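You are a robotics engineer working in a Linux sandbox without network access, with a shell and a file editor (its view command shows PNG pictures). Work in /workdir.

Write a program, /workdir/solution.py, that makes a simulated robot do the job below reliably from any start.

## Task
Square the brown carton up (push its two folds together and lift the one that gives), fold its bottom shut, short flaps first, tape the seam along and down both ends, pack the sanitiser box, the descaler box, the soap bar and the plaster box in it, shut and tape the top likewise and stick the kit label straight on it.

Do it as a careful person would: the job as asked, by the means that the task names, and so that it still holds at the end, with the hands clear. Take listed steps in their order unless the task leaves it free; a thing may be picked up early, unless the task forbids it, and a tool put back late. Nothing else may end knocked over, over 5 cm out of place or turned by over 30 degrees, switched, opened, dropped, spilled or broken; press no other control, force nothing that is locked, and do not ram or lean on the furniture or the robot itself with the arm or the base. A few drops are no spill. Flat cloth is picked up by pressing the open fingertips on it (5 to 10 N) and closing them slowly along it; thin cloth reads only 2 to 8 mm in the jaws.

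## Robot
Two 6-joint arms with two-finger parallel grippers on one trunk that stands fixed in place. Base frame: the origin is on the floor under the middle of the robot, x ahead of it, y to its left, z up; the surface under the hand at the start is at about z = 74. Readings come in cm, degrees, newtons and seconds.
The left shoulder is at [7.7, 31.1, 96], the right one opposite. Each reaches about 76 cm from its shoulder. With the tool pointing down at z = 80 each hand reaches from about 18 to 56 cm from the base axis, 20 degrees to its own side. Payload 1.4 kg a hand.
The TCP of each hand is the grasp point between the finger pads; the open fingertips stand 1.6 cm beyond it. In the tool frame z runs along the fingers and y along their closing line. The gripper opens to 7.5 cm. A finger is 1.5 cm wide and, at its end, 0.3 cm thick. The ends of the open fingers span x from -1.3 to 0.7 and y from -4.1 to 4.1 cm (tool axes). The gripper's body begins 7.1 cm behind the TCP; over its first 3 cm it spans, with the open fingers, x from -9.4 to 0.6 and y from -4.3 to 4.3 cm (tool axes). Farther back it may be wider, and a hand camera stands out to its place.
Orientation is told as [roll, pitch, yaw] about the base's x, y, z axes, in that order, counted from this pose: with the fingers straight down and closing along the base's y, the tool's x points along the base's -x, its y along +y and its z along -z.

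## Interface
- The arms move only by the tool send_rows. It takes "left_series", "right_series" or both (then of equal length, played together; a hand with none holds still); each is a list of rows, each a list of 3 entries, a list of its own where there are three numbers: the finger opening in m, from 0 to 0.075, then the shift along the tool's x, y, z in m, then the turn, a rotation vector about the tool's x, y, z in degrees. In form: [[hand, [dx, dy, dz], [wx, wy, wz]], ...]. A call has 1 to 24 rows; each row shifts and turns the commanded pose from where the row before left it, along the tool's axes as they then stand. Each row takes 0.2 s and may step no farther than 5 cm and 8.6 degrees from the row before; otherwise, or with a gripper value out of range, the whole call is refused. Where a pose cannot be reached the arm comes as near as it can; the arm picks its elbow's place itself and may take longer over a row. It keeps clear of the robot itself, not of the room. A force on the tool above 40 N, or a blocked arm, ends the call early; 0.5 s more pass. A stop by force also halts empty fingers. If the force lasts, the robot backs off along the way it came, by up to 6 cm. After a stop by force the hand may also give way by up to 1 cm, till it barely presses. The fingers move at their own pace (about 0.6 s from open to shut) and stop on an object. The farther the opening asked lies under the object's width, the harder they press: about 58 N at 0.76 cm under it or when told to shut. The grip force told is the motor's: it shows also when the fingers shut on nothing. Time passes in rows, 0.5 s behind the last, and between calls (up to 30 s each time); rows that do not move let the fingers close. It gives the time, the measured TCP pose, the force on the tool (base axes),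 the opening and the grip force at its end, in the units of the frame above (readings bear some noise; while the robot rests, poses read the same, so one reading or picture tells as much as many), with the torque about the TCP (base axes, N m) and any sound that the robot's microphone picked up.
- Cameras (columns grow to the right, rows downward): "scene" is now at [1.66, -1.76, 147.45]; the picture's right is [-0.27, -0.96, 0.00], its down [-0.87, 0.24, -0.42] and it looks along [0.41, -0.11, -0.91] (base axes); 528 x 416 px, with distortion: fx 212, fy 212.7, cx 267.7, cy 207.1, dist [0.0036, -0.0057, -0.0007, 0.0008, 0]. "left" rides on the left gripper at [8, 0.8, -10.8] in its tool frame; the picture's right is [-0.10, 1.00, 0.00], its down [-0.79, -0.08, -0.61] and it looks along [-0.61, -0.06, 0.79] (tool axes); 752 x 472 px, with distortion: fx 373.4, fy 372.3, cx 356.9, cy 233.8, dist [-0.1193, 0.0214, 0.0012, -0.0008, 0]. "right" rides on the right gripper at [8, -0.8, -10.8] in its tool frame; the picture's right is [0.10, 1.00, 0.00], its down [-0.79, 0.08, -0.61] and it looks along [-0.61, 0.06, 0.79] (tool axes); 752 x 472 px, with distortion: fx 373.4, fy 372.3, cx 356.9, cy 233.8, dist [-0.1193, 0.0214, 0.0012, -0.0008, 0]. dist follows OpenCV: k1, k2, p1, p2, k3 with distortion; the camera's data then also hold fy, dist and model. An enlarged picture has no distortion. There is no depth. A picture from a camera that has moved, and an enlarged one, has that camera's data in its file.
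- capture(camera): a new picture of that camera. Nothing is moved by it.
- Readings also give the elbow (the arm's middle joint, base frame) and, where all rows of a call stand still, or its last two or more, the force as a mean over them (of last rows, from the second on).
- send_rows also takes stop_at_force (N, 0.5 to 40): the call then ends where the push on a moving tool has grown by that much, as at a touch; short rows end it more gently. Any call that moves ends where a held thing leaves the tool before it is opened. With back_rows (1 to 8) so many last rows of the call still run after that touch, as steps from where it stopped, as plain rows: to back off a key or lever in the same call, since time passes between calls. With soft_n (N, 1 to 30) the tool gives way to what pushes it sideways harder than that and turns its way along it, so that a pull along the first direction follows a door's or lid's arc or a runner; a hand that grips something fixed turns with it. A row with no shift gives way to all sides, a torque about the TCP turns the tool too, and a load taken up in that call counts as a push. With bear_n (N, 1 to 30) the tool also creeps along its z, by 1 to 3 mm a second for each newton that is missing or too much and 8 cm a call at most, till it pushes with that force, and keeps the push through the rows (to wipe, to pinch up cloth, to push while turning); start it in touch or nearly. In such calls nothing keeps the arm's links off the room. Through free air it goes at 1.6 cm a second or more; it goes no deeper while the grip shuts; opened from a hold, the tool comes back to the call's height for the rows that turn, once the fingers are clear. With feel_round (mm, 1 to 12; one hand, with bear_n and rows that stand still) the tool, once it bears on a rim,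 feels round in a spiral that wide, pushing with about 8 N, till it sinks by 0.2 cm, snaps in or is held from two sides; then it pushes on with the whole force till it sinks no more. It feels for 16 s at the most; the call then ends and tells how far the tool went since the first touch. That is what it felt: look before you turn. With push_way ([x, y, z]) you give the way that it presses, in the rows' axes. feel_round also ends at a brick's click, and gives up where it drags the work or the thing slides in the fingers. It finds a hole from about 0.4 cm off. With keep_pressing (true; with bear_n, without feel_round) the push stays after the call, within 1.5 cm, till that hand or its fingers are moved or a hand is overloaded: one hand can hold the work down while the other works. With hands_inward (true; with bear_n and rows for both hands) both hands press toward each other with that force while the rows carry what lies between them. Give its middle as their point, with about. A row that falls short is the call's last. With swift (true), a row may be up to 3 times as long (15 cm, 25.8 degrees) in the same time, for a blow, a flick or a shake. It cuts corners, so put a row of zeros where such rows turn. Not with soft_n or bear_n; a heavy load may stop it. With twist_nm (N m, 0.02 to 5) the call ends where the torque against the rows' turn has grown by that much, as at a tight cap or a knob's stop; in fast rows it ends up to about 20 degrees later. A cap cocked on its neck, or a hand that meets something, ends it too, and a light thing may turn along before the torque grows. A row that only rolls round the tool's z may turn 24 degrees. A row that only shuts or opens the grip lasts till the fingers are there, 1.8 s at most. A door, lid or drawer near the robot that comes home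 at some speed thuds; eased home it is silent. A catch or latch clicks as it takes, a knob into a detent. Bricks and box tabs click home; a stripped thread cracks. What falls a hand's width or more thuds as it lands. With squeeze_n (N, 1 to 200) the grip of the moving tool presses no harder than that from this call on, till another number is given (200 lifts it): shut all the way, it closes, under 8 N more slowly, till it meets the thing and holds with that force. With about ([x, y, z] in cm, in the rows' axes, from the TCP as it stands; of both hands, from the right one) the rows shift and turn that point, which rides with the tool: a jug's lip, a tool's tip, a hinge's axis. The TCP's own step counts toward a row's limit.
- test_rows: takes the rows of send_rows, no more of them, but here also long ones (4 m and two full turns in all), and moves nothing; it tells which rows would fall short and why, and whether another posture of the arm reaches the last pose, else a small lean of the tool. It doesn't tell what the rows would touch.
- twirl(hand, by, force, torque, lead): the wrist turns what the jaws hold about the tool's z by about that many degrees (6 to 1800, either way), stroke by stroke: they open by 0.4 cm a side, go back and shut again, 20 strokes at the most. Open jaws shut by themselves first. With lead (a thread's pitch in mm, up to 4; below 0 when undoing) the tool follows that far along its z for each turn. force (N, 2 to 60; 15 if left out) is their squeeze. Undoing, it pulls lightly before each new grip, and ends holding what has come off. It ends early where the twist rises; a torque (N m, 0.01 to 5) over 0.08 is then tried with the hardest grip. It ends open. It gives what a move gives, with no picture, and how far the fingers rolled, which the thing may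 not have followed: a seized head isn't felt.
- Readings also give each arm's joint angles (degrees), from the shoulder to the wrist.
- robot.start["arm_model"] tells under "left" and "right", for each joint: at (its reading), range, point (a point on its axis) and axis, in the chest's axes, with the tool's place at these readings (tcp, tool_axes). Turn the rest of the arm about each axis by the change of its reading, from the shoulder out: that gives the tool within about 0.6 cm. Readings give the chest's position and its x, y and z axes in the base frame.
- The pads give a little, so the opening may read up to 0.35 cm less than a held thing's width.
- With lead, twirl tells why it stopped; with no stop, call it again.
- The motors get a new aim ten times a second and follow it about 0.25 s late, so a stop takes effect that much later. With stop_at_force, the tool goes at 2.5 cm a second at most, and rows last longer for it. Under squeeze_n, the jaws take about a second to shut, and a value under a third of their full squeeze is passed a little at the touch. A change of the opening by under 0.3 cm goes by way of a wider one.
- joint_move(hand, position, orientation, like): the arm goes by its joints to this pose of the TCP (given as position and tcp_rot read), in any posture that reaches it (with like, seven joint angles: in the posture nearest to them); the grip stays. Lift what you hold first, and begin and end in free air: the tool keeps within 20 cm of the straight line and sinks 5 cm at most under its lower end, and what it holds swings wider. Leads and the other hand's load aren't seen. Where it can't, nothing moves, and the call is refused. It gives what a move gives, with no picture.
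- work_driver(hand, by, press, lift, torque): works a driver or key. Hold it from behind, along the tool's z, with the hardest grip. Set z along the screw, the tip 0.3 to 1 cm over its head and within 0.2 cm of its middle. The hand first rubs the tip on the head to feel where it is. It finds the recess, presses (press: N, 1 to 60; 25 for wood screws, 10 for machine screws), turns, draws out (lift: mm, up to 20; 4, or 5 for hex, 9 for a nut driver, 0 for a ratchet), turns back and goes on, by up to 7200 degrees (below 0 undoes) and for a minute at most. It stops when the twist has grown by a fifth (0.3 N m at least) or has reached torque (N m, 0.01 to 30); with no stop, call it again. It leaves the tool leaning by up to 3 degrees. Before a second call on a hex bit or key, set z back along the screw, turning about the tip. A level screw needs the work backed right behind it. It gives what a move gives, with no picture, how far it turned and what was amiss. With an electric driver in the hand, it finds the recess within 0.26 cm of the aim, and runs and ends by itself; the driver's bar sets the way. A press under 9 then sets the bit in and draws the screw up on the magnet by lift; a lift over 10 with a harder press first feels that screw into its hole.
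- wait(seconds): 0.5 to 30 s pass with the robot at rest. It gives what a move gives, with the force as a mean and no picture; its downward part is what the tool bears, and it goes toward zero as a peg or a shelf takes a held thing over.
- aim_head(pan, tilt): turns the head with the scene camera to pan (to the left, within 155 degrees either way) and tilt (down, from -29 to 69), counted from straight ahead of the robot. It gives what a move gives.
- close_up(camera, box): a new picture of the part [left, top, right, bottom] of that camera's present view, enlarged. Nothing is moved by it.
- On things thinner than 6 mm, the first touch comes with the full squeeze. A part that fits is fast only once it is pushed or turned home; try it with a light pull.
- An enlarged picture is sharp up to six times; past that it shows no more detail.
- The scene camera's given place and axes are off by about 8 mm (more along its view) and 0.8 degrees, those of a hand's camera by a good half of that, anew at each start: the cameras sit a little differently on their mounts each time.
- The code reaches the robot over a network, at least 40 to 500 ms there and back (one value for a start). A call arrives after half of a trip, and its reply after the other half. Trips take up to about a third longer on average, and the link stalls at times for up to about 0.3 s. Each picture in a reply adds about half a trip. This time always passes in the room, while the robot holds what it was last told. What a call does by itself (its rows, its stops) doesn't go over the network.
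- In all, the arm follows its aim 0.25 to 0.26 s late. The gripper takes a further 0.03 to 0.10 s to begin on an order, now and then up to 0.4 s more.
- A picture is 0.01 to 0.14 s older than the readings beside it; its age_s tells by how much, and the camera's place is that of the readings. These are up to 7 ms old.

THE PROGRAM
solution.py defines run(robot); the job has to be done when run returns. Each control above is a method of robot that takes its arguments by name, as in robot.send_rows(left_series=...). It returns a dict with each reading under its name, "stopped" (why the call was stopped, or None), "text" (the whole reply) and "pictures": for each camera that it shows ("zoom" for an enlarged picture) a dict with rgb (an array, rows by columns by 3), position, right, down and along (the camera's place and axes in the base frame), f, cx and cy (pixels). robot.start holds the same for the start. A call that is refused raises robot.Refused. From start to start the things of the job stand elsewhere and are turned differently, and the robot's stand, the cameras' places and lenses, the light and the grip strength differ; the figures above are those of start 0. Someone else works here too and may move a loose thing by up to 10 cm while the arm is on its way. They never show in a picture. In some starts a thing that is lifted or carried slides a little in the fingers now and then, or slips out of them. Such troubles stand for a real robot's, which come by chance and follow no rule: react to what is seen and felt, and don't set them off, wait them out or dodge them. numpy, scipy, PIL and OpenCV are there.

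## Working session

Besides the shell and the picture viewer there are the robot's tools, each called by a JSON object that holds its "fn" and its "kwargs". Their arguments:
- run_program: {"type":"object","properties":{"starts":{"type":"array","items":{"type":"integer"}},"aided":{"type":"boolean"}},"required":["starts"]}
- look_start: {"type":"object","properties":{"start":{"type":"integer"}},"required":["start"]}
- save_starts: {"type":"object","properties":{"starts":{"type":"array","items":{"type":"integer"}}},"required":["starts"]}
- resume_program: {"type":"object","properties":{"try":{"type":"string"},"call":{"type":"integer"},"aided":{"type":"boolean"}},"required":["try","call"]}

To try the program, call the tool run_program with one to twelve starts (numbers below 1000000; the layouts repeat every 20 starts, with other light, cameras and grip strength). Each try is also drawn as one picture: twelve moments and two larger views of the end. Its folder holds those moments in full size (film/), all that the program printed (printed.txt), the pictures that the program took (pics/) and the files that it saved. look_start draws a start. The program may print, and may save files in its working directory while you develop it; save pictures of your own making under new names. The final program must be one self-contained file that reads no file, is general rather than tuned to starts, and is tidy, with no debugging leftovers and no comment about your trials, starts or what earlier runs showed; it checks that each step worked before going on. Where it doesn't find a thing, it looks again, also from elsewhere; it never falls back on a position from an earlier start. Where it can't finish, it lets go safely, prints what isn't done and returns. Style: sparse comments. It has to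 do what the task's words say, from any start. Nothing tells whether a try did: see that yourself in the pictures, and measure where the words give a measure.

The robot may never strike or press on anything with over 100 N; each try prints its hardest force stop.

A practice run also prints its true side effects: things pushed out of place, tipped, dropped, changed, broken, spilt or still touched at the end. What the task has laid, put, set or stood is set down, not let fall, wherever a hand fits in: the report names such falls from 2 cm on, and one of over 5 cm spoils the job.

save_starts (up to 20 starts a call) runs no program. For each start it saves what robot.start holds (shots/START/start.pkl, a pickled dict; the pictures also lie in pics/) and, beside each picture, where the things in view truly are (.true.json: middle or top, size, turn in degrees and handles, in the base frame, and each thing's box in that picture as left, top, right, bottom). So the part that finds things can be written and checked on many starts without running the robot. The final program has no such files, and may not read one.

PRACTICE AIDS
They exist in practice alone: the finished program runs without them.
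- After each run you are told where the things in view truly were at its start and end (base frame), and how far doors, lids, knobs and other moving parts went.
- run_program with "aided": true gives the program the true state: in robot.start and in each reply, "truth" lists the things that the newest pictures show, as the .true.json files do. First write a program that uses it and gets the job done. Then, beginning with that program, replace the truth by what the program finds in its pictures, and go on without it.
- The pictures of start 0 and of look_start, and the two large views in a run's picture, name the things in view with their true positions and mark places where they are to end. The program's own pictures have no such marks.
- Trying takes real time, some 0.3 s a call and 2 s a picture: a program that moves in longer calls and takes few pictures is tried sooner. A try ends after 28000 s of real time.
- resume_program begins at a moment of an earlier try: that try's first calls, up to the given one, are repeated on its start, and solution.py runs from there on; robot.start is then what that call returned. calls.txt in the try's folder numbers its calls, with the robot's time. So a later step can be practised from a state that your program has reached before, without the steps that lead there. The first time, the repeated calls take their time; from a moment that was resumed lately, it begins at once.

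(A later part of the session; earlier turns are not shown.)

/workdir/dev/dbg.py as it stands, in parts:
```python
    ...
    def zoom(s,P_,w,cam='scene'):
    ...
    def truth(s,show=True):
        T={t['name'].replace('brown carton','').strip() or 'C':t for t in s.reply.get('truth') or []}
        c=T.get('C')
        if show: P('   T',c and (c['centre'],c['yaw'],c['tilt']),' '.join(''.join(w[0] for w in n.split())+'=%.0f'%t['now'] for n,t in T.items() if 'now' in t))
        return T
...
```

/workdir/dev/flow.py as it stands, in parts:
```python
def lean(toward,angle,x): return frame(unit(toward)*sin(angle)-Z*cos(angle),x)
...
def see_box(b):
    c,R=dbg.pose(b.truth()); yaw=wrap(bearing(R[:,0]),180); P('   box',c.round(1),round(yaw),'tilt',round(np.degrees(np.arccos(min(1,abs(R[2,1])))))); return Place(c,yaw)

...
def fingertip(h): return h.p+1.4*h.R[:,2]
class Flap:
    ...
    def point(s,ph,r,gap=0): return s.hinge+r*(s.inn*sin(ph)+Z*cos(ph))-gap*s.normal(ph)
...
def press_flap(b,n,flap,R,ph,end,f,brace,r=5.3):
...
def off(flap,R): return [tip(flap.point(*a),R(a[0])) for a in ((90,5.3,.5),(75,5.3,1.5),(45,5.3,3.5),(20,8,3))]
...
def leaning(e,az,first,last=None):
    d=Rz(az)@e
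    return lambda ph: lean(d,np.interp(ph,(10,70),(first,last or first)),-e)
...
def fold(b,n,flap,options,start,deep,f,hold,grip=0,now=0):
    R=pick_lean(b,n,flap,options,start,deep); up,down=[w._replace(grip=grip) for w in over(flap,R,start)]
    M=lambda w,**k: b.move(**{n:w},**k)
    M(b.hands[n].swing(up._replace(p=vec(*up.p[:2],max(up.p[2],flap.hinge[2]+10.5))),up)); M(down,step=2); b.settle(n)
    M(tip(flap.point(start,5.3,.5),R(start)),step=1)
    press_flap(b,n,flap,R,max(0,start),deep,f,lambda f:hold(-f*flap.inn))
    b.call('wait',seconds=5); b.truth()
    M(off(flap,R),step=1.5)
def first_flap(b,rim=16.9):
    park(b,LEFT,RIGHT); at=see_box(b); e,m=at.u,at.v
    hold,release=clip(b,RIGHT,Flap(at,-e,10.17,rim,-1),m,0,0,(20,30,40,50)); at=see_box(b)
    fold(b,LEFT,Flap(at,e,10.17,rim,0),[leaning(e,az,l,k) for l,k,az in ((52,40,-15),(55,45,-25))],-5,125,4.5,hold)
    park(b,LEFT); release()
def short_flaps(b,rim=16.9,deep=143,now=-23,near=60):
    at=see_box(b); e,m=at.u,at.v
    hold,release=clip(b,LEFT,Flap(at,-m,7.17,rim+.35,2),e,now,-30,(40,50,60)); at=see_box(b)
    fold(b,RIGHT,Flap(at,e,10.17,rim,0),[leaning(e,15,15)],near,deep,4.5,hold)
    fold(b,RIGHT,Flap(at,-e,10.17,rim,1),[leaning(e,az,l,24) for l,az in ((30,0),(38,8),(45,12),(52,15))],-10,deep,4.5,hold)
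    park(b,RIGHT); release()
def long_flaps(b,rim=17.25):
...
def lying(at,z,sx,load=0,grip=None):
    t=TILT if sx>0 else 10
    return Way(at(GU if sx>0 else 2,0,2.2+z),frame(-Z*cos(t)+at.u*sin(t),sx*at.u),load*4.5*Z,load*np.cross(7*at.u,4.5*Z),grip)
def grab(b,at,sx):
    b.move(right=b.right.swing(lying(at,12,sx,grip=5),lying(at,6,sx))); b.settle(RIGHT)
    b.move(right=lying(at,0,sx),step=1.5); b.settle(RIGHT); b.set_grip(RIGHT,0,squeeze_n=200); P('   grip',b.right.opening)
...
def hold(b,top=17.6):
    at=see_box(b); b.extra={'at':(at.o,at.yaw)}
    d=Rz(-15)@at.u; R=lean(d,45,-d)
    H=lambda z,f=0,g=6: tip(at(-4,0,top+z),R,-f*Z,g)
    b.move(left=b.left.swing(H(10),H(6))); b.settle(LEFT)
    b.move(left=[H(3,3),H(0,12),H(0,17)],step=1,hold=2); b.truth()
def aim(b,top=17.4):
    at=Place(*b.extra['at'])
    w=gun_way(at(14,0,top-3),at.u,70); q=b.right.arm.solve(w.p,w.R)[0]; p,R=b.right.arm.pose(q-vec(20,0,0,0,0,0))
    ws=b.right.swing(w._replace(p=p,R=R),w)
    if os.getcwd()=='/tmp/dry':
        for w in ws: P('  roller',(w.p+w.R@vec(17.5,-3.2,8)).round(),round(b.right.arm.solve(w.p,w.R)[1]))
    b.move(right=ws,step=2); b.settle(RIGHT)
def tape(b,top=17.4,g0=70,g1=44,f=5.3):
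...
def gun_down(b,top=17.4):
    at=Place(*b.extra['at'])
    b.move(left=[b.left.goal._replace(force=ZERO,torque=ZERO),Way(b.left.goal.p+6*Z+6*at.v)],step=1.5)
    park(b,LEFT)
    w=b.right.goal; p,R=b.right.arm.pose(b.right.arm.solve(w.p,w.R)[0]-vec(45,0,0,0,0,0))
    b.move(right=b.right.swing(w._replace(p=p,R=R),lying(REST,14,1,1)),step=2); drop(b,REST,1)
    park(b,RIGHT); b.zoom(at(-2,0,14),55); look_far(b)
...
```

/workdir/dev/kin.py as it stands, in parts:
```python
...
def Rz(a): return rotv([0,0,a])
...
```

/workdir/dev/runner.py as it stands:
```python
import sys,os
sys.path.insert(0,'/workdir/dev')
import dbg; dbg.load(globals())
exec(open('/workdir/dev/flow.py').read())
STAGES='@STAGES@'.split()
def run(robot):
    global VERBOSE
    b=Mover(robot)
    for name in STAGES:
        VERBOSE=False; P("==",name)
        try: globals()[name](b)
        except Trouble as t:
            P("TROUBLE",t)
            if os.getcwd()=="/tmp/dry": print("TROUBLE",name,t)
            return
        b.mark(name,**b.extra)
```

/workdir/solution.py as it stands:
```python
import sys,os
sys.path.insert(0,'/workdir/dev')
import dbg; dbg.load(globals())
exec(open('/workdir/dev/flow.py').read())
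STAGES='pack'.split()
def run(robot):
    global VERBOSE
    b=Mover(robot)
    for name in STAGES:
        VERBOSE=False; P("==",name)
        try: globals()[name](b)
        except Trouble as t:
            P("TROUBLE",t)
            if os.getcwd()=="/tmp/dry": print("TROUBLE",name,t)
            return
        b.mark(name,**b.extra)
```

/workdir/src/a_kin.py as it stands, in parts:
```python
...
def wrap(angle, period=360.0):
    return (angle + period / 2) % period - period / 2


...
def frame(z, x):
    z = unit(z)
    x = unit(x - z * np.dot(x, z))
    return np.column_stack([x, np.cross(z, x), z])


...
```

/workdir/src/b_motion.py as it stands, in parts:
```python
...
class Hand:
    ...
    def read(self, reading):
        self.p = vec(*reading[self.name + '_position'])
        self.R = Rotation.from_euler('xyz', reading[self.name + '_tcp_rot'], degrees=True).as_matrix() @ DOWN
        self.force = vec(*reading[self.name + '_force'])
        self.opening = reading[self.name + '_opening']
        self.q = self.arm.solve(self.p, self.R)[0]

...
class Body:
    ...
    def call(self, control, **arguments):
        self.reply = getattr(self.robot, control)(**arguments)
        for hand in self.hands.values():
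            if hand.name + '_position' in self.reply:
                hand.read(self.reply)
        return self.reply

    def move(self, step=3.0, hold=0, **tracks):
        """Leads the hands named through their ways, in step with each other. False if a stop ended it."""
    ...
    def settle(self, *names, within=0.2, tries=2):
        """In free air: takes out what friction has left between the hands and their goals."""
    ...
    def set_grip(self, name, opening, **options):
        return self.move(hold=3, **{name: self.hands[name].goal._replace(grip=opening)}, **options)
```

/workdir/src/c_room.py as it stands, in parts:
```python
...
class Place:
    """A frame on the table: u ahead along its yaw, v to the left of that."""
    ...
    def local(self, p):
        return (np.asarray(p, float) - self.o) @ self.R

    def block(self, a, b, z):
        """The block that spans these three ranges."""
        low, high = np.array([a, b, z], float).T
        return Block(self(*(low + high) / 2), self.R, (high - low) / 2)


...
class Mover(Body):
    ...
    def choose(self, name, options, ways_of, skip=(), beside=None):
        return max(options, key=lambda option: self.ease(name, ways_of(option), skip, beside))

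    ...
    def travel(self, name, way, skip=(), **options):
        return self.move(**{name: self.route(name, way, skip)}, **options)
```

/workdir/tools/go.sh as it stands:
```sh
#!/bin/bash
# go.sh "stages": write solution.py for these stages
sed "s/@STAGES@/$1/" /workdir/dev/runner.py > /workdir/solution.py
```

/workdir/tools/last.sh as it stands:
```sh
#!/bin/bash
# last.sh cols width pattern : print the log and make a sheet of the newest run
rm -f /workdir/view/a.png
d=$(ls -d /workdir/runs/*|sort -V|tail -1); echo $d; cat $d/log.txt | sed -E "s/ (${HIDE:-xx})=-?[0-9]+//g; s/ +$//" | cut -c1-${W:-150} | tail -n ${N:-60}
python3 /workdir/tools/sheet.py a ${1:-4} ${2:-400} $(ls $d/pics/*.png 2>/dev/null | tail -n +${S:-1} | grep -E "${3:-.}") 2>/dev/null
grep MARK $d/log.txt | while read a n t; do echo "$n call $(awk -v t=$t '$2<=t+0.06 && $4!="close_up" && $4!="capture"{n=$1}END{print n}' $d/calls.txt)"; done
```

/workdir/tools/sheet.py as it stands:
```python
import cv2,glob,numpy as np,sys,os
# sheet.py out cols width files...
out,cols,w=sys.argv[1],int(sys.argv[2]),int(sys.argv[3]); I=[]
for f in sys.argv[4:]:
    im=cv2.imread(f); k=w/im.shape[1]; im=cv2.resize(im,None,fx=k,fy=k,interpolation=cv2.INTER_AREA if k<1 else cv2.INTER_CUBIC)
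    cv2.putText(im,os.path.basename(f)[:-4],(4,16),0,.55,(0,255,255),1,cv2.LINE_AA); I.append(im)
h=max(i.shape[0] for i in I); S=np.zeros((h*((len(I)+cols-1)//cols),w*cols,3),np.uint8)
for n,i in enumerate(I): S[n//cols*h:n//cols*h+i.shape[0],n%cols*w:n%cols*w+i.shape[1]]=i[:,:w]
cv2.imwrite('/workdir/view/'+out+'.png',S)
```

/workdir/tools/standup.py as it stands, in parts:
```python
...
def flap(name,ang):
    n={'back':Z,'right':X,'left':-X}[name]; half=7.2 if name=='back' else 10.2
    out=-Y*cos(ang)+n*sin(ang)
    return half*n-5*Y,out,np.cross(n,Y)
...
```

```bash
cd /workdir; N=90 tools/last.sh 1 500 zoom | grep -E 'tcp|in |route|call|TROU|!'
```

```text
     tcp [-2.3  2.9  8.8] err [ 0.2  0.2 -0. ] [ 2.  1. -1.] [-0.  -0.   5.2]
     tcp [-0.7  2.7  5.4] err [-0.3 -0.1 -0.1] [-2.  0. -0.] [-0.  -0.1  5.2]
     tcp [-0.8  2.6  4. ] err [-0.4 -0.1 -0.3] [ 0.  1. -1.] [-0.  -0.1  5.2]
     tcp [-2.6  0.2 11. ] err [-0.1  0.2 -0.2] [-1. -1. -1.] [-0.  -0.   5.2]
   in [array([1.8, 3. , 2.4])]
     tcp [-2.5 -2.8  8.3] err [-0. -0.  0.] [-2. -2. -1.] [-0.  -0.   5.2]
     tcp [ 0.2 -3.1  5.1] err [-0.  -0.3  0.1] [-3. -1. -1.] [-0.  -0.1  5.2]
     tcp [ 0.2 -3.   3.7] err [ 0.  -0.2  0.1] [-0.  0.  2.] [-0.  -0.1  5.2]
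     tcp [-2.6  0.1 10.5] err [-0.1  0.1 -0.1] [2. 1. 1.] [-0.  -0.1  5.2]
   in [array([1.7, 3.1, 2.4]), array([ 2.4, -3.5,  2.1])]
     tcp [-3.9 -2.7  7.8] err [-0.1  0.1 -0. ] [-3.  0. -1.] [ 0.  -0.   5.2]
     tcp [-3.6 -2.4  4.7] err [0.2 0.5 0.1] [-0. -0. -0.] [ 0.  -0.   5.3]
   ! the right forearm leant on something, up to 6 N
     tcp [-3.2 -1.9  4.2] err [0.7 1.  0.9] [-1. -2.  2.] [0.1 0.  5.3]
   ! the right forearm leant on something, up to 6 N
   ! the right forearm leant on something, up to 5 N
     tcp [-4.   0.   9.8] err [-0.1  0.  -0.4] [ 2.  1. -0.] [0.1 0.1 5.2]
   in [array([2. , 3.7, 2.4]), array([ 2.6, -3.3,  2.2]), array([-5.4, -2.5,  2. ])]
     tcp [-4.4  2.9  8. ] err [-0.1  0.1 -0.1] [-1. -0. -1.] [ 0.  -0.   5.2]
     tcp [-4.5  2.9  4.8] err [-0.2  0.   0. ] [-0.  0.  1.] [ 0.  -0.   5.2]
     tcp [-4.5  2.9  3.4] err [-0.2  0.  -0.1] [1. 0. 1.] [ 0.  -0.   5.2]
     tcp [-4.3  0.1 10.5] err [-0.   0.1  0.1] [-2. -2. -0.] [ 0.  -0.   5.2]
   in [array([1.9, 3.6, 2.4]), array([ 2.6, -3.4,  2.2]), array([-5.6, -3.1,  2. ]), array([-6.3,  3.1,  2.1])]
pack call 392
```

```bash
cd /workdir
python3 - <<'E'
s=open('dev/flow.py').read()
s=s.replace("def first_flap(b,rim=16.9):","def first_flap(b,rim=16.9,near=0):")
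s=s.replace("""    fold(b,LEFT,Flap(at,e,10.17,rim,0),[leaning(e,az,l,k)""","""    if near<-25: fold(b,LEFT,Flap(at,e,10.17,rim,2),[lambda ph,R=lean(Rz(az)@e,l,m):R for l,az in ((52,-15),(58,-25))],near,30,3.5,hold)
    fold(b,LEFT,Flap(at,e,10.17,rim,0),[leaning(e,az,l,k)""")
s=s.replace("press_flap(b,n,flap,R,max(0,start),deep","press_flap(b,n,flap,R,max(0,start) if start>-25 else start,deep")
s=s.replace("M(off(flap,R),step=1.5)","M(off(flap,R) if deep>90 else [tip(flap.point(0,5.3,2),R(0)),tip(flap.point(-10,8,3),R(0))],step=1.5)")
s+='''def top1(b): b.set_grip(RIGHT,4,squeeze_n=200); first_flap(b,9.9,-72)
def top2(b): short_flaps(b,9.9,now=0); b.zoom(see_box(b)(0,0,10),45)
def top3(b): long_flaps(b,10.3)
def top4(b): grab(b,REST,1); b.move(right=lying(REST,14,1,1),step=2,hold=2); hold(b,10.8); aim(b,10.6)
def top5(b): tape(b,10.6)
def top6(b): gun_down(b,10.6)
'''
open('dev/flow.py','w').write(s)
E
tools/go.sh "top1 top2 top3 top4"; time python3 tools/dry.py runs/088_start2/pack.pkl; grep -E 'MARK|TROU' /tmp/dry/log.txt;  tools/go.sh "top1 top2"
```

```text
dry ok
MARK top1 792.3
MARK top2 792.3
MARK top3 792.3
MARK top4 792.3
real	0m4.540s
user	0m3.801s
sys	0m0.316s
```

{"fn": "resume_program", "kwargs": {"try": "088_start2", "call": 392, "aided": true}}

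```text
start 2: the program ran to its end; ended at 932 s after 73 calls; force stops 0; side effects: none; picture: runs/089_start2/film.png
truly, at the start (base frame, cm): brown carton middle [46.9, -7.4, 74.2], turned -81.0 degrees; sanitiser box middle [36.3, 16.4, 76.6], turned 75.0 degrees; brown carton inside top [42.5, -8.2, 81.3], turned -81.0 degrees; descaler box middle [38.9, 28.1, 76.3], turned 80.0 degrees; soap bar middle [44.5, 14.5, 76.1], turned 75.0 degrees; plaster box middle [47.1, 26.3, 76.2], turned 80.0 degrees; kit label middle [57.5, 16.2, 81.5], turned -77.0 degrees; brown carton left bottom flap middle [38.2, -5.8, 74.8], turned to 0.0 degrees (shut 90.0, open 0.0); brown carton front bottom flap middle [38.4, -8.9, 74.2], turned to 0.0 degrees (shut 90.0, open 0.0); brown carton left wall middle [46.4, -4.5, 74.8], turned to 2.0 degrees (shut 90.0, open 0.0); brown carton back bottom flap middle [40.7, -22.7, 75.1], turned to 0.0 degrees (shut 90.0, open 0.0); brown carton back wall middle [49.2, -21.2, 75.1], turned to 178.0 degrees (shut 90.0, open 0.0); brown carton left top flap middle [54.5, -3.1, 74.8], turned to 0.0 degrees (shut 90.0, open 0.0); stores board middle [41.7, 21.3, 74.4], turned 77.0 degrees; brown carton front top flap middle [55.4, -6.0, 74.2], turned to 0.0 degrees (shut 90.0, open 0.0); brown carton back top flap middle [57.7, -19.8, 75.1], turned to 0.0 degrees (shut 90.0, open 0.0)
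truly, at the end (base frame, cm): brown carton middle [41.9, -23.4, 79.2], turned 160.0 degrees; sanitiser box middle [47.1, -13.8, 76.5], turned -20.0 degrees; descaler box middle [45.1, -20.5, 76.2], turned -21.0 degrees; soap bar middle [37.6, -17.6, 76.0], turned 160.0 degrees; plaster box middle [39.2, -11.7, 76.2], turned -20.0 degrees; kit label middle [57.5, 16.2, 81.5], turned -77.0 degrees; brown carton front top flap middle [41.9, -23.5, 87.9], turned to 0.1 degrees (shut 90.0, open 0.0); brown carton right top flap middle [37.9, -14.2, 84.1], turned to 88.4 degrees (shut 90.0, open 0.0); red tape gun middle [44.7, -46.3, 76.9], turned 59.0 degrees; stores board middle [41.7, 21.3, 74.4], turned 77.0 degrees; brown carton left top flap middle [50.3, -19.0, 84.3], turned to 84.5 degrees (shut 90.0, open 0.0); brown carton right wall middle [34.5, -13.1, 79.3], turned to 87.6 degrees (shut 90.0, open 0.0); brown carton back top flap middle [46.6, -8.9, 87.9], turned to -14.2 degrees (shut 90.0, open 0.0); brown carton front bottom flap middle [43.2, -20.0, 74.2], turned to 89.8 degrees (shut 90.0, open 0.0); brown carton left wall middle [53.7, -20.0, 79.3], turned to 87.6 degrees (shut 90.0, open 0.0); brown carton left bottom flap middle [50.3, -18.9, 74.6], turned to 89.6 degrees (shut 90.0, open 0.0)
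truly, parts that move: brown carton left bottom flap turns from 90 (shut) to 0 (open) degrees: 0 at the start, 0 to 89.7 on the way, 89.6 at the end; brown carton front bottom flap turns from 90 (shut) to 0 (open) degrees: 0 at the start, 0 to 90 on the way, 89.8 at the end; brown carton left wall turns from 90 (shut) to 0 (open) degrees: 2 at the start, 2 to 87.7 on the way, 87.6 at the end; brown carton back bottom flap turns from 90 (shut) to 0 (open) degrees: 0 at the start, 0 to 90 on the way, 89.6 at the end; brown carton back wall turns from 90 (shut) to 0 (open) degrees: 178 at the start, 92.3 to 178 on the way, 92.4 at the end; brown carton left top flap turns from 90 (shut) to 0 (open) degrees: 0 at the start, -0.1 to 141 on the way, 84.5 at the end; brown carton front top flap turns from 90 (shut) to 0 (open) degrees: 0 at the start, 0 to 0.6 on the way, 0.1 at the end; brown carton back top flap turns from 90 (shut) to 0 (open) degrees: 0 at the start, -28.5 to 0.2 on the way, -14.2 at the end
```

```bash
cd /workdir; N=90 HIDE="bw|.bf|rw|lw" tools/last.sh 1 500 zoom | sed 's/, 90//g'
```

```text
/workdir/runs/089_start2
resumed /workdir/runs/088_start2/states.pkl
== top1
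   T ([41.2, -23.5, 79.2], 158.0) ftf=0 ltf=0 rtf=-73 btf=-1
   box [ 43.7 -16.8  79.2] -22 tilt 0
   beta 30
   T ([41.3, -23.4, 79.2], 157.0) ltf=0 ftf=0 btf=-1
   box [ 43.8 -16.7  79.2] -22 tilt 0
    -48 -31 5.8 3.5 [-37] [41.3, -23.4, 79.2] 88
    -7 2 6.7 3.5 [90] [41.3, -23.4, 79.2] 88
    26 28 6.6 3.5 [26] [41.3, -23.4, 79.2] 88
   T ([41.3, -23.4, 79.2], 157.0) ltf=0 rtf=26 btf=-1 ftf=0
    24 30 6.0 4.5 [29] [41.3, -23.4, 79.2] 88
    54 57 5.9 4.5 [56] [41.3, -23.4, 79.2] 88
    81 82 5.7 4.5 [84] [41.3, -23.4, 79.2] 88
    106 114 4.9 4.5 [117] [41.3, -23.4, 79.2] 88
    125 132 4.7 4.5 [135] [41.3, -23.4, 79.2] 88
   T ([41.3, -23.4, 79.2], 157.0) rtf=136 ltf=-0 btf=-1
MARK top1 864.6
== top2
   T ([41.3, -23.4, 79.2], 157.0) ftf=0 rtf=80 ltf=-0 btf=-1
   box [ 43.9 -16.7  79.2] -23 tilt 0
   beta 40
   T ([42.3, -22.8, 81.9], 160.0, 101) btf=-15 ltf=-0 rtf=80 ftf=0
   box [ 44.5 -16.1  80.6] -20 tilt 11
    84 91 4.9 4.5 [106, -19] [42.1, -23.0, 81.3] 0
    115 119 5.1 4.5 [130, -19] [42.0, -23.0, 81.2] 0
    143 139 5.2 4.5 [147, -19] [42.0, -23.0, 81.2] 0
   T ([42.0, -23.0, 81.1], 159.0, 98) rtf=148 btf=-20 ltf=-0 ftf=0
    24 29 4.9 4.5 [37, -21, 88] [41.9, -23.1, 81.0] 88
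    53 48 5.5 4.5 [-24, 51, 88] [41.7, -23.4, 80.2] 88
    72 78 5.7 4.5 [-24, 82, 88] [41.7, -23.4, 80.2] 88
    102 107 5.6 4.5 [110, -24, 88] [41.7, -23.4, 80.2] 88
    131 130 5.3 4.5 [135, -25, 88] [41.7, -23.4, 80.2] 88
    143 136 5.4 4.5 [141, -25, 88] [41.7, -23.4, 80.1] 88
    143 137 5.5 5.7 [141, -25, 88] [41.7, -23.4, 80.0] 88
    143 138 5.7 6.9 [141, -27, 88] [41.6, -23.5, 79.6] 88
    143 138 6.0 8.1 [141, -28, 88] [41.6, -23.5, 79.4] 88
   T ([41.6, -23.5, 79.3], 159.0) btf=-28 ltf=141 ftf=0 rtf=88
   T ([41.9, -23.4, 79.2], 160.0) ftf=0 rtf=88 ltf=84 btf=-14
   box [ 44.2 -16.6  79.3] -19 tilt 0
MARK top2 931.5
top1 call 428
top2 call 463
```

```bash
cd /workdir
tools/go.sh "top3 top4 top5 top6"
```

```text
(no output)
```

{"fn": "resume_program", "kwargs": {"try": "089_start2", "call": 463, "aided": true}}

```text
start 2: the program ran to its end; ended at 1107 s after 80 calls; force stops 0; side effects: none; picture: runs/090_start2/film.png
truly, at the start (base frame, cm): brown carton middle [46.9, -7.4, 74.2], turned -81.0 degrees; sanitiser box middle [36.3, 16.4, 76.6], turned 75.0 degrees; brown carton inside top [42.5, -8.2, 81.3], turned -81.0 degrees; descaler box middle [38.9, 28.1, 76.3], turned 80.0 degrees; soap bar middle [44.5, 14.5, 76.1], turned 75.0 degrees; plaster box middle [47.1, 26.3, 76.2], turned 80.0 degrees; kit label middle [57.5, 16.2, 81.5], turned -77.0 degrees; brown carton left bottom flap middle [38.2, -5.8, 74.8], turned to 0.0 degrees (shut 90.0, open 0.0); brown carton front bottom flap middle [38.4, -8.9, 74.2], turned to 0.0 degrees (shut 90.0, open 0.0); brown carton left wall middle [46.4, -4.5, 74.8], turned to 2.0 degrees (shut 90.0, open 0.0); brown carton back bottom flap middle [40.7, -22.7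, 75.1], turned to 0.0 degrees (shut 90.0, open 0.0); brown carton back wall middle [49.2, -21.2, 75.1], turned to 178.0 degrees (shut 90.0, open 0.0); brown carton left top flap middle [54.5, -3.1, 74.8], turned to 0.0 degrees (shut 90.0, open 0.0); stores board middle [41.7, 21.3, 74.4], turned 77.0 degrees; brown carton front top flap middle [55.4, -6.0, 74.2], turned to 0.0 degrees (shut 90.0, open 0.0); brown carton back top flap middle [57.7, -19.8, 75.1], turned to 0.0 degrees (shut 90.0, open 0.0)
truly, at the end (base frame, cm): brown carton middle [40.3, -23.1, 79.2], turned 162.0 degrees; soap bar middle [35.9, -17.8, 76.0], turned 163.0 degrees; kit label middle [57.5, 16.2, 81.5], turned -77.0 degrees; brown carton left top flap middle [48.6, -18.3, 83.9], turned to 90.0 degrees (shut 90.0, open 0.0); brown carton left wall middle [52.0, -19.3, 79.2], turned to 88.3 degrees (shut 90.0, open 0.0); red tape gun middle [45.0, -46.5, 76.9], turned 63.0 degrees; brown carton front top flap middle [41.4, -19.7, 84.3], turned to 90.3 degrees (shut 90.0, open 0.0); brown carton back top flap middle [43.3, -12.7, 84.3], turned to 90.3 degrees (shut 90.0, open 0.0); brown carton right top flap middle [36.1, -14.0, 83.9], turned to 90.0 degrees (shut 90.0, open 0.0); brown carton back wall middle [44.4, -9.3, 79.2], turned to 91.7 degrees (shut 90.0, open 0.0); stores board middle [41.7, 21.3, 74.4], turned 77.0 degrees; carton leaflet middle [77.4, -14.3, 87.3], turned -92.0 degrees; brown carton right wall middle [32.7, -13.0, 79.2], turned to 88.3 degrees (shut 90.0, open 0.0); label feeder middle [61.2, 17.0, 77.7], turned -77.0 degrees
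truly, parts that move: brown carton left bottom flap turns from 90 (shut) to 0 (open) degrees: 0 at the start, 0 to 89.7 on the way, 89.7 at the end; brown carton front bottom flap turns from 90 (shut) to 0 (open) degrees: 0 at the start, 0 to 90 on the way, 90 at the end; brown carton left wall turns from 90 (shut) to 0 (open) degrees: 2 at the start, 2 to 88.3 on the way, 88.3 at the end; brown carton back bottom flap turns from 90 (shut) to 0 (open) degrees: 0 at the start, 0 to 90 on the way, 90 at the end; brown carton back wall turns from 90 (shut) to 0 (open) degrees: 178 at the start, 91.7 to 178 on the way, 91.7 at the end; brown carton left top flap turns from 90 (shut) to 0 (open) degrees: 0 at the start, -0.1 to 141 on the way, 90 at the end; brown carton front top flap turns from 90 (shut) to 0 (open) degrees: 0 at the start, 0 to 90.3 on the way, 90.3 at the end; brown carton back top flap turns from 90 (shut) to 0 (open) degrees: 0 at the start, -28.6 to 90.3 on the way, 90.3 at the end
```

```bash
cd /workdir; N=90 HIDE="bw|.bf|rw|lw" tools/last.sh 2 600 'zoom|right' | sed 's/, 90//g'
```

```text
/workdir/runs/090_start2
resumed /workdir/runs/089_start2/states.pkl
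== top3
   T ([41.9, -23.4, 79.2], 160.0) ftf=1 rtf=88 ltf=84 btf=-14
   box [ 44.2 -16.6  79.3] -19 tilt 0
    7 15 6.5 6.5 [14, 88, 84] [42.1, -23.1, 79.2] 0
    39 44 5.8 6.5 [45, 88, 84] [42.1, -23.3, 79.2] 0
    68 74 5.4 6.5 [77, 89, 88] [42.1, -23.3, 79.2] 0
    90 90 5.0 6.5 [90] [42.1, -23.3, 79.2] 0
   T ([42.1, -23.3, 79.2], 163.0) btf=90 ftf=1 rtf=90 ltf=90
   T ([42.2, -23.4, 79.2], 163.0) btf=51 ftf=1 rtf=88 ltf=85
   box [ 44.  -16.5  79.3] -16 tilt 0
    24 22 5.3 6.5 [15, 51, 88, 86] [42.2, -23.5, 79.5] 0
    46 47 5.1 6.5 [42, 51, 88, 88] [42.0, -23.4, 79.3] 0
    71 76 5.1 6.5 [73, 51, 88, 89] [42.0, -23.4, 79.3] 0
    90 93 4.9 6.5 [90, 51] [42.0, -23.4, 79.3] 0
   T ([42.0, -23.4, 79.3], 163.0) ftf=90 btf=51 rtf=90 ltf=90
   T ([42.0, -23.4, 79.2], 163.0) ftf=51 rtf=88 ltf=88 btf=51
   box [ 44.  -16.5  79.2] -17 tilt 0
MARK top3 973.9
== top4
   grip 2.2
   T ([42.0, -23.4, 79.2], 163.0) ftf=51 ltf=88 btf=51
   box [ 44.  -16.6  79.2] -17 tilt 0
   T ([42.0, -23.4, 79.3], 163.0) rtf=90 btf=90 ftf=90 ltf=90
MARK top4 1016.9
== top5
   goal [13.  -0.  -4.2] is [12.9  0.1 -4.5] [42.0, -23.4, 79.2]
   goal [11.7 -0.  -4.2] is [11.3  0.  -4.5] [42.0, -23.4, 79.2]
   goal [11.3 -0.  -4.2] is [10.6  0.  -4.5] [41.4, -23.2, 79.2]
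   goal [11.3 -0.  -2.5] is [ 9.2 -0.2 -3.6] [40.0, -22.9, 79.2] rip
   goal [11.3 -0.  -0.5] is [ 9.2 -0.1 -1.6] [40.0, -22.9, 79.2] rip
   goal [ 9.2 -0.   2. ] is [4.6 0.5 1.1] [40.0, -22.9, 79.2] rip
   goal [ 4.6 -0.   1.3] is [3.8 0.2 0.9] [40.0, -22.9, 79.2] rip
   goal [ 4.7 -0.   0.9] is [4.  0.1 0.9] [40.0, -22.9, 79.2]
   T ([40.0, -22.9, 79.2], 162.0) btf=90 rtf=90 ftf=90 ltf=90
   T ([40.0, -22.9, 79.2], 162.0) btf=90 ltf=90 ftf=90 rtf=90
   goal [-3.8 -0.   0.9] is [-3.7 -0.   1. ] [40.0, -22.9, 79.2] rip, rip, rip
   goal [-9.8 -0.   0.9] is [-10.    0.1   0.8] [40.0, -23.0, 79.2] rip, rip
   goal [-10.5  -0.    0.8] is [-10.3   0.    0.8] [40.0, -23.0, 79.2]
   goal [-11.2   0.    0.8] is [-11.1  -0.    0.9] [40.0, -23.0, 79.2] rip
   goal [-11.9  -0.    0.8] is [-11.7  -0.    0.9] [40.0, -23.0, 79.2]
   goal [-12.6  -0.    0.8] is [-14.3  -1.9  -2.7] [40.0, -23.0, 79.2]
   near -14.1 level 0.8
   goal [-14.1  -0.   -1.7] is [-13.5  -0.5  -1.4] [40.0, -23.0, 79.2]
   goal [-14.1  -0.   -5.2] is [-13.6  -0.   -4.7] [40.0, -23.0, 79.2] rip
R 1062.5 [ 22.1 -10.1  96.9] err [ 0.5 -0.   0.5] [ 1. -2. -2.] F [-7. -0. -3.] o 2.2  snap
   goal [-14.1  -0.   -5.2] is [-13.1   0.3  -4.5] [40.3, -23.1, 79.2] snap
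   goal [-16.1   0.   -4.2] is [-16.6   1.1  -3.6] [40.3, -23.1, 79.2]
   goal [-17.1   0.    5. ] is [-17.3   0.6   4.9] [40.3, -23.1, 79.2]
MARK top5 1066.7
== top6
MARK top6 1106.9
top3 call 486
top4 call 504
top5 call 527
top6 call 542
```

View /workdir/view/a.png

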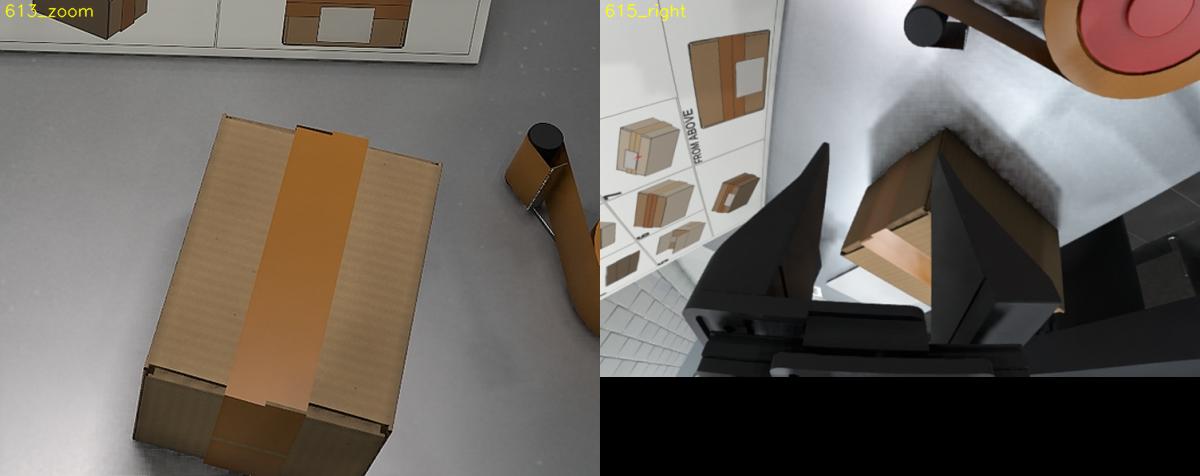

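```bash
cd /workdir
cat >> dev/flow.py <<'E'
def shut(b):
    at=see_box(b); b.things['carton']=[at.block((-10.4,10.4),(-7.4,7.4),(0,10.7))]
    b.things['feeder']=[FEED.block((-1.5,10.5),(-6,6),(0,7.5))]; b.things['gun']=[REST.block((-6.3,25),(-4.5,8),(0,6))]; return at
FEED=Place((57.5,16.2),13)
def label_way(at,a,bb,z,pitch,side,g=None,F=ZERO):
    return Way(at(a,bb,z),frame(at.u*cos(pitch)-Z*sin(pitch),side*at.v),F,grip=g)
def label1(b):
    at=shut(b); b.travel(RIGHT,Way(vec(25,-48,100),DOWN)); b.travel(LEFT,Way(vec(25,45,100),DOWN)); b.zoom(FEED(1,0,7.5),25); b.zoom(vec(77,-14,87),70)
    side=b.choose(LEFT,(1,-1),lambda s:[label_way(FEED,-3.5,0,7.5,20,s),label_way(at,-3.5,3.6,11.5,25,s)],skip=('feeder','carton')); P('side',side)
    b.travel(LEFT,label_way(FEED,-9,0,7.5,20,side,3),hold=1); b.settle(LEFT); b.call('capture',camera='left'); b.extra['side']=side
E
tools/go.sh "label1"; python3 tools/dry.py runs/090_start2/top6.pkl; grep -E 'side|route' /tmp/dry/log.txt
```

```text
dry ok
side 1
```

{"fn": "resume_program", "kwargs": {"try": "090_start2", "call": 542, "aided": true}}

```text
start 2: the program ran to its end; ended at 1126 s after 10 calls; force stops 0; side effects: none; picture: runs/091_start2/film.png
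truly, at the start (base frame, cm): brown carton middle [46.9, -7.4, 74.2], turned -81.0 degrees; sanitiser box middle [36.3, 16.4, 76.6], turned 75.0 degrees; brown carton inside top [42.5, -8.2, 81.3], turned -81.0 degrees; descaler box middle [38.9, 28.1, 76.3], turned 80.0 degrees; soap bar middle [44.5, 14.5, 76.1], turned 75.0 degrees; plaster box middle [47.1, 26.3, 76.2], turned 80.0 degrees; kit label middle [57.5, 16.2, 81.5], turned -77.0 degrees; brown carton left bottom flap middle [38.2, -5.8, 74.8], turned to 0.0 degrees (shut 90.0, open 0.0); brown carton front bottom flap middle [38.4, -8.9, 74.2], turned to 0.0 degrees (shut 90.0, open 0.0); brown carton left wall middle [46.4, -4.5, 74.8], turned to 2.0 degrees (shut 90.0, open 0.0); brown carton back bottom flap middle [40.7, -22.7, 75.1], turned to 0.0 degrees (shut 90.0, open 0.0); brown carton back wall middle [49.2, -21.2, 75.1], turned to 178.0 degrees (shut 90.0, open 0.0); brown carton left top flap middle [54.5, -3.1, 74.8], turned to 0.0 degrees (shut 90.0, open 0.0); stores board middle [41.7, 21.3, 74.4], turned 77.0 degrees; brown carton front top flap middle [55.4, -6.0, 74.2], turned to 0.0 degrees (shut 90.0, open 0.0); brown carton back top flap middle [57.7, -19.8, 75.1], turned to 0.0 degrees (shut 90.0, open 0.0)
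truly, at the end (base frame, cm): brown carton middle [40.3, -23.0, 79.2], turned 162.0 degrees; kit label middle [57.5, 16.2, 81.5], turned -77.0 degrees; stores board middle [41.7, 21.3, 74.4], turned 77.0 degrees; label feeder middle [61.2, 17.0, 77.7], turned -77.0 degrees; brown carton back wall middle [44.3, -9.2, 79.2], turned to 91.7 degrees (shut 90.0, open 0.0); brown carton back top flap middle [43.2, -12.6, 84.3], turned to 90.3 degrees (shut 90.0, open 0.0); brown carton right top flap middle [36.1, -14.0, 83.9], turned to 90.0 degrees (shut 90.0, open 0.0); red tape gun middle [44.8, -46.2, 76.9], turned 62.0 degrees; brown carton right wall middle [32.6, -13.0, 79.2], turned to 88.3 degrees (shut 90.0, open 0.0); brown carton left top flap middle [48.6, -18.2, 83.9], turned to 90.0 degrees (shut 90.0, open 0.0); brown carton left wall middle [52.0, -19.2, 79.2], turned to 88.3 degrees (shut 90.0, open 0.0); brown carton front top flap middle [41.4, -19.6, 84.3], turned to 90.3 degrees (shut 90.0, open 0.0); carton leaflet middle [77.4, -14.3, 87.3], turned -92.0 degrees
truly, parts that move: brown carton left bottom flap turns from 90 (shut) to 0 (open) degrees: 0 at the start, 0 to 89.7 on the way, 89.7 at the end; brown carton front bottom flap turns from 90 (shut) to 0 (open) degrees: 0 at the start, 0 to 0 on the way, 0 at the end; brown carton left wall turns from 90 (shut) to 0 (open) degrees: 2 at the start, 2 to 88.3 on the way, 88.3 at the end; brown carton back bottom flap turns from 90 (shut) to 0 (open) degrees: 0 at the start, 0 to 0 on the way, 0 at the end; brown carton back wall turns from 90 (shut) to 0 (open) degrees: 178 at the start, 91.7 to 178 on the way, 91.7 at the end; brown carton left top flap turns from 90 (shut) to 0 (open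) degrees: 0 at the start, 0 to 90.1 on the way, 90 at the end; brown carton front top flap turns from 90 (shut) to 0 (open) degrees: 0 at the start, 0 to 90.3 on the way, 90.3 at the end; brown carton back top flap turns from 90 (shut) to 0 (open) degrees: 0 at the start, -14.2 to 90.3 on the way, 90.3 at the end
```

```bash
cd /workdir; N=4 tools/last.sh 3 600 'zoom|left' | sed 's/, 90//g'
```

```text
/workdir/runs/091_start2
   T ([40.3, -23.0, 79.2], 162.0) ltf=90 lw=88 ftf=90 lbf=90 btf=90 rtf=90 bw=92 rw=88
   box [ 42.3 -16.1  79.2] -17 tilt 0
side 1
MARK label1 1126.0
label1 call 551
```

View /workdir/view/a.png

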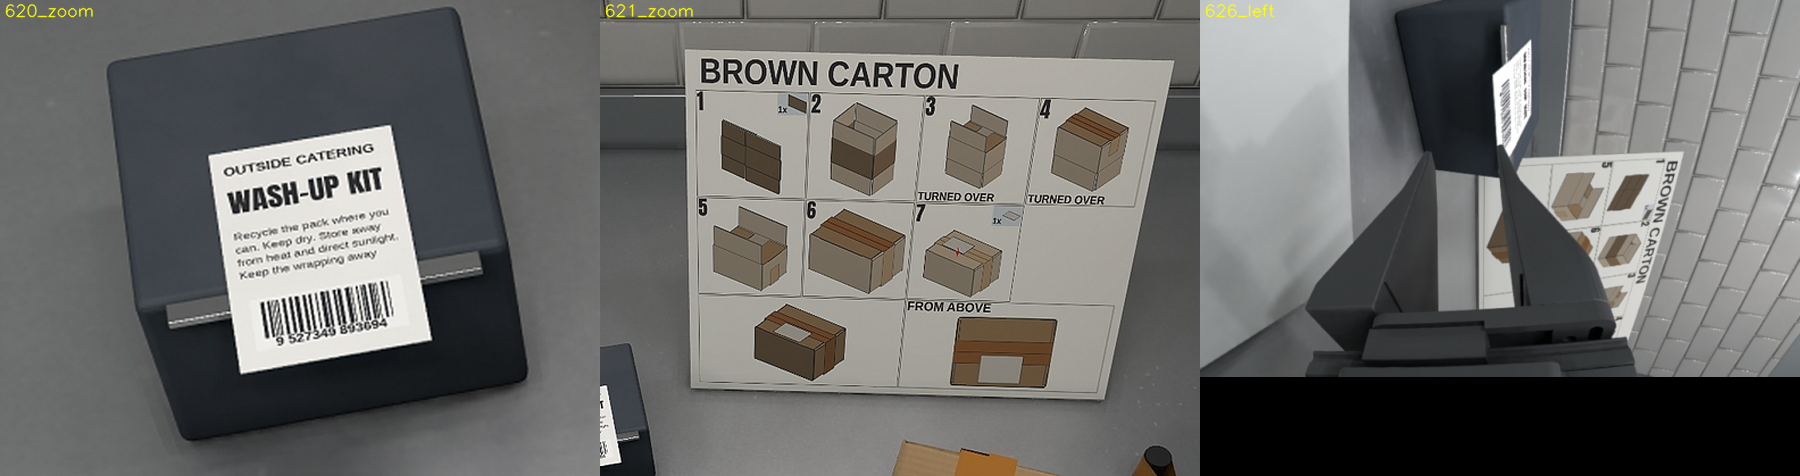

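```bash
cd /workdir; python3 -c "
from PIL import Image
im=Image.open('runs/091_start2/film.png'); print(im.size); W,H=im.size
im.crop((0,int(H*.55),W,H)).save('view/a.png')"
```

```text
(1280, 1000)
```

View /workdir/view/a.png

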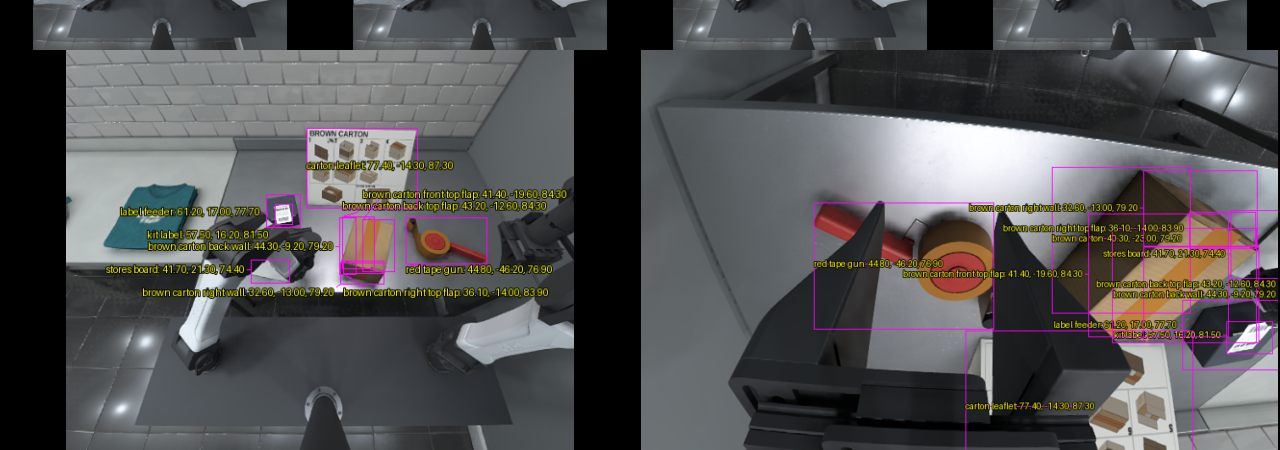

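```bash
cd /workdir; cat >> dev/flow.py <<'E'
def lab(b,at):
    t=b.truth(False).get('kit label'); P('    label',t and (at.local(t['centre']).round(1),round(wrap(t['yaw']+90-at.yaw)),t['tilt']),'tip',at.local(fingertip(b.left)).round(1),b.left.opening,b.heard)
def label2(b):
    at=shut(b); s=b.extra['side']; L=lambda at,a,bb,z,p=20,g=None,F=ZERO: tip(at(a,bb,z),label_way(at,0,0,0,p,s).R,F,g)
    b.move(left=L(FEED,-3.2,0,7.5),step=1); b.settle(LEFT); lab(b,FEED); b.set_grip(LEFT,0,squeeze_n=200); lab(b,FEED); b.call('capture',camera='left')
    for a,z in (-3.4,8.5),(-4,10),(-5,12),(-7,15): b.move(left=L(FEED,a,0,z),step=.7); lab(b,FEED)
    b.call('capture',camera='left'); b.zoom(FEED(-2,0,12),30)
    b.travel(LEFT,L(at,-3.2,-3.6,19)); b.settle(LEFT); lab(b,at); b.call('capture',camera='left'); b.zoom(at(0,0,14),40)
E
tools/go.sh "label2"; python3 tools/dry.py runs/091_start2/label1.pkl; grep -E 'side|route' /tmp/dry/log.txt
```

```text
dry ok
```

{"fn": "resume_program", "kwargs": {"try": "091_start2", "call": 551, "aided": true}}

```text
start 2: the program ran to its end; ended at 1143 s after 17 calls; force stops 0; side effects: kit label is still touched; picture: runs/092_start2/film.png
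truly, at the start (base frame, cm): brown carton middle [46.9, -7.4, 74.2], turned -81.0 degrees; sanitiser box middle [36.3, 16.4, 76.6], turned 75.0 degrees; brown carton inside top [42.5, -8.2, 81.3], turned -81.0 degrees; descaler box middle [38.9, 28.1, 76.3], turned 80.0 degrees; soap bar middle [44.5, 14.5, 76.1], turned 75.0 degrees; plaster box middle [47.1, 26.3, 76.2], turned 80.0 degrees; kit label middle [57.5, 16.2, 81.5], turned -77.0 degrees; brown carton left bottom flap middle [38.2, -5.8, 74.8], turned to 0.0 degrees (shut 90.0, open 0.0); brown carton front bottom flap middle [38.4, -8.9, 74.2], turned to 0.0 degrees (shut 90.0, open 0.0); brown carton left wall middle [46.4, -4.5, 74.8], turned to 2.0 degrees (shut 90.0, open 0.0); brown carton back bottom flap middle [40.7, -22.7, 75.1], turned to 0.0 degrees (shut 90.0, open 0.0); brown carton back wall middle [49.2, -21.2, 75.1], turned to 178.0 degrees (shut 90.0, open 0.0); brown carton left top flap middle [54.5, -3.1, 74.8], turned to 0.0 degrees (shut 90.0, open 0.0); stores board middle [41.7, 21.3, 74.4], turned 77.0 degrees; brown carton front top flap middle [55.4, -6.0, 74.2], turned to 0.0 degrees (shut 90.0, open 0.0); brown carton back top flap middle [57.7, -19.8, 75.1], turned to 0.0 degrees (shut 90.0, open 0.0)
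truly, at the end (base frame, cm): brown carton middle [40.3, -23.0, 79.2], turned 162.0 degrees; kit label middle [40.5, -19.5, 91.0], turned -107.0 degrees; brown carton right top flap middle [36.1, -14.0, 83.9], turned to 90.0 degrees (shut 90.0, open 0.0); brown carton front top flap middle [41.4, -19.6, 84.3], turned to 90.3 degrees (shut 90.0, open 0.0); brown carton back top flap middle [43.2, -12.6, 84.3], turned to 90.3 degrees (shut 90.0, open 0.0); brown carton right wall middle [32.6, -13.0, 79.2], turned to 88.3 degrees (shut 90.0, open 0.0); brown carton left top flap middle [48.6, -18.2, 83.9], turned to 90.0 degrees (shut 90.0, open 0.0); brown carton back wall middle [44.3, -9.2, 79.2], turned to 91.7 degrees (shut 90.0, open 0.0); brown carton left wall middle [52.0, -19.2, 79.2], turned to 88.3 degrees (shut 90.0, open 0.0); red tape gun middle [44.8, -46.2, 76.9], turned 62.0 degrees; carton leaflet middle [77.4, -14.3, 87.3], turned -92.0 degrees; stores board middle [41.7, 21.3, 74.4], turned 77.0 degrees
truly, parts that move: brown carton left bottom flap turns from 90 (shut) to 0 (open) degrees: 0 at the start, 0 to 0 on the way, 0 at the end; brown carton front bottom flap turns from 90 (shut) to 0 (open) degrees: 0 at the start, 0 to 0 on the way, 0 at the end; brown carton left wall turns from 90 (shut) to 0 (open) degrees: 2 at the start, 2 to 88.3 on the way, 88.3 at the end; brown carton back bottom flap turns from 90 (shut) to 0 (open) degrees: 0 at the start, 0 to 0 on the way, 0 at the end; brown carton back wall turns from 90 (shut) to 0 (open) degrees: 178 at the start, 91.7 to 178 on the way, 91.7 at the end; brown carton left top flap turns from 90 (shut) to 0 (open) degrees: 0 at the start, 0 to 90 on the way, 90 at the end; brown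 carton front top flap turns from 90 (shut) to 0 (open) degrees: 0 at the start, 0 to 90.3 on the way, 90.3 at the end; brown carton back top flap turns from 90 (shut) to 0 (open) degrees: 0 at the start, 0 to 90.3 on the way, 90.3 at the end
```

```bash
cd /workdir; N=10 tools/last.sh 3 520 'zoom|left' | sed 's/, 90//g'
```

```text
/workdir/runs/092_start2
   T ([40.3, -23.0, 79.2], 162.0) bw=92 btf=90 rtf=90 rw=88 ltf=90 lw=88 ftf=90
   box [ 42.3 -16.1  79.2] -17 tilt 0
    label (array([0. , 0. , 7.5]), 0, 0) tip [-3.2  0.   7.1] 3.01 []
    label (array([ 0.1, -0. ,  8. ]), 0, 0) tip [-3.1 -0.1  7.9] 0.02 []
    label (array([-0.5,  0.5,  8.1]), 0, 2) tip [-3.8  0.3  8.2] 0.02 []
    label (array([-0.9,  0.4,  8.9]), 0, 17) tip [-4.1  0.2  9.7] 0.02 []
    label (array([-2.3,  0.3, 10.2]), 0, 27) tip [-5.2  0.1 11.7] 0.02 []
    label (array([-4.2,  0.3, 13.4]), 0, 27) tip [-7.2  0.1 14.8] 0.02 []
    label (array([-0.7, -3.8, 17. ]), 0, 27) tip [-3.4 -3.5 18.8] 0.02 []
MARK label2 1142.8
label2 call 566
```

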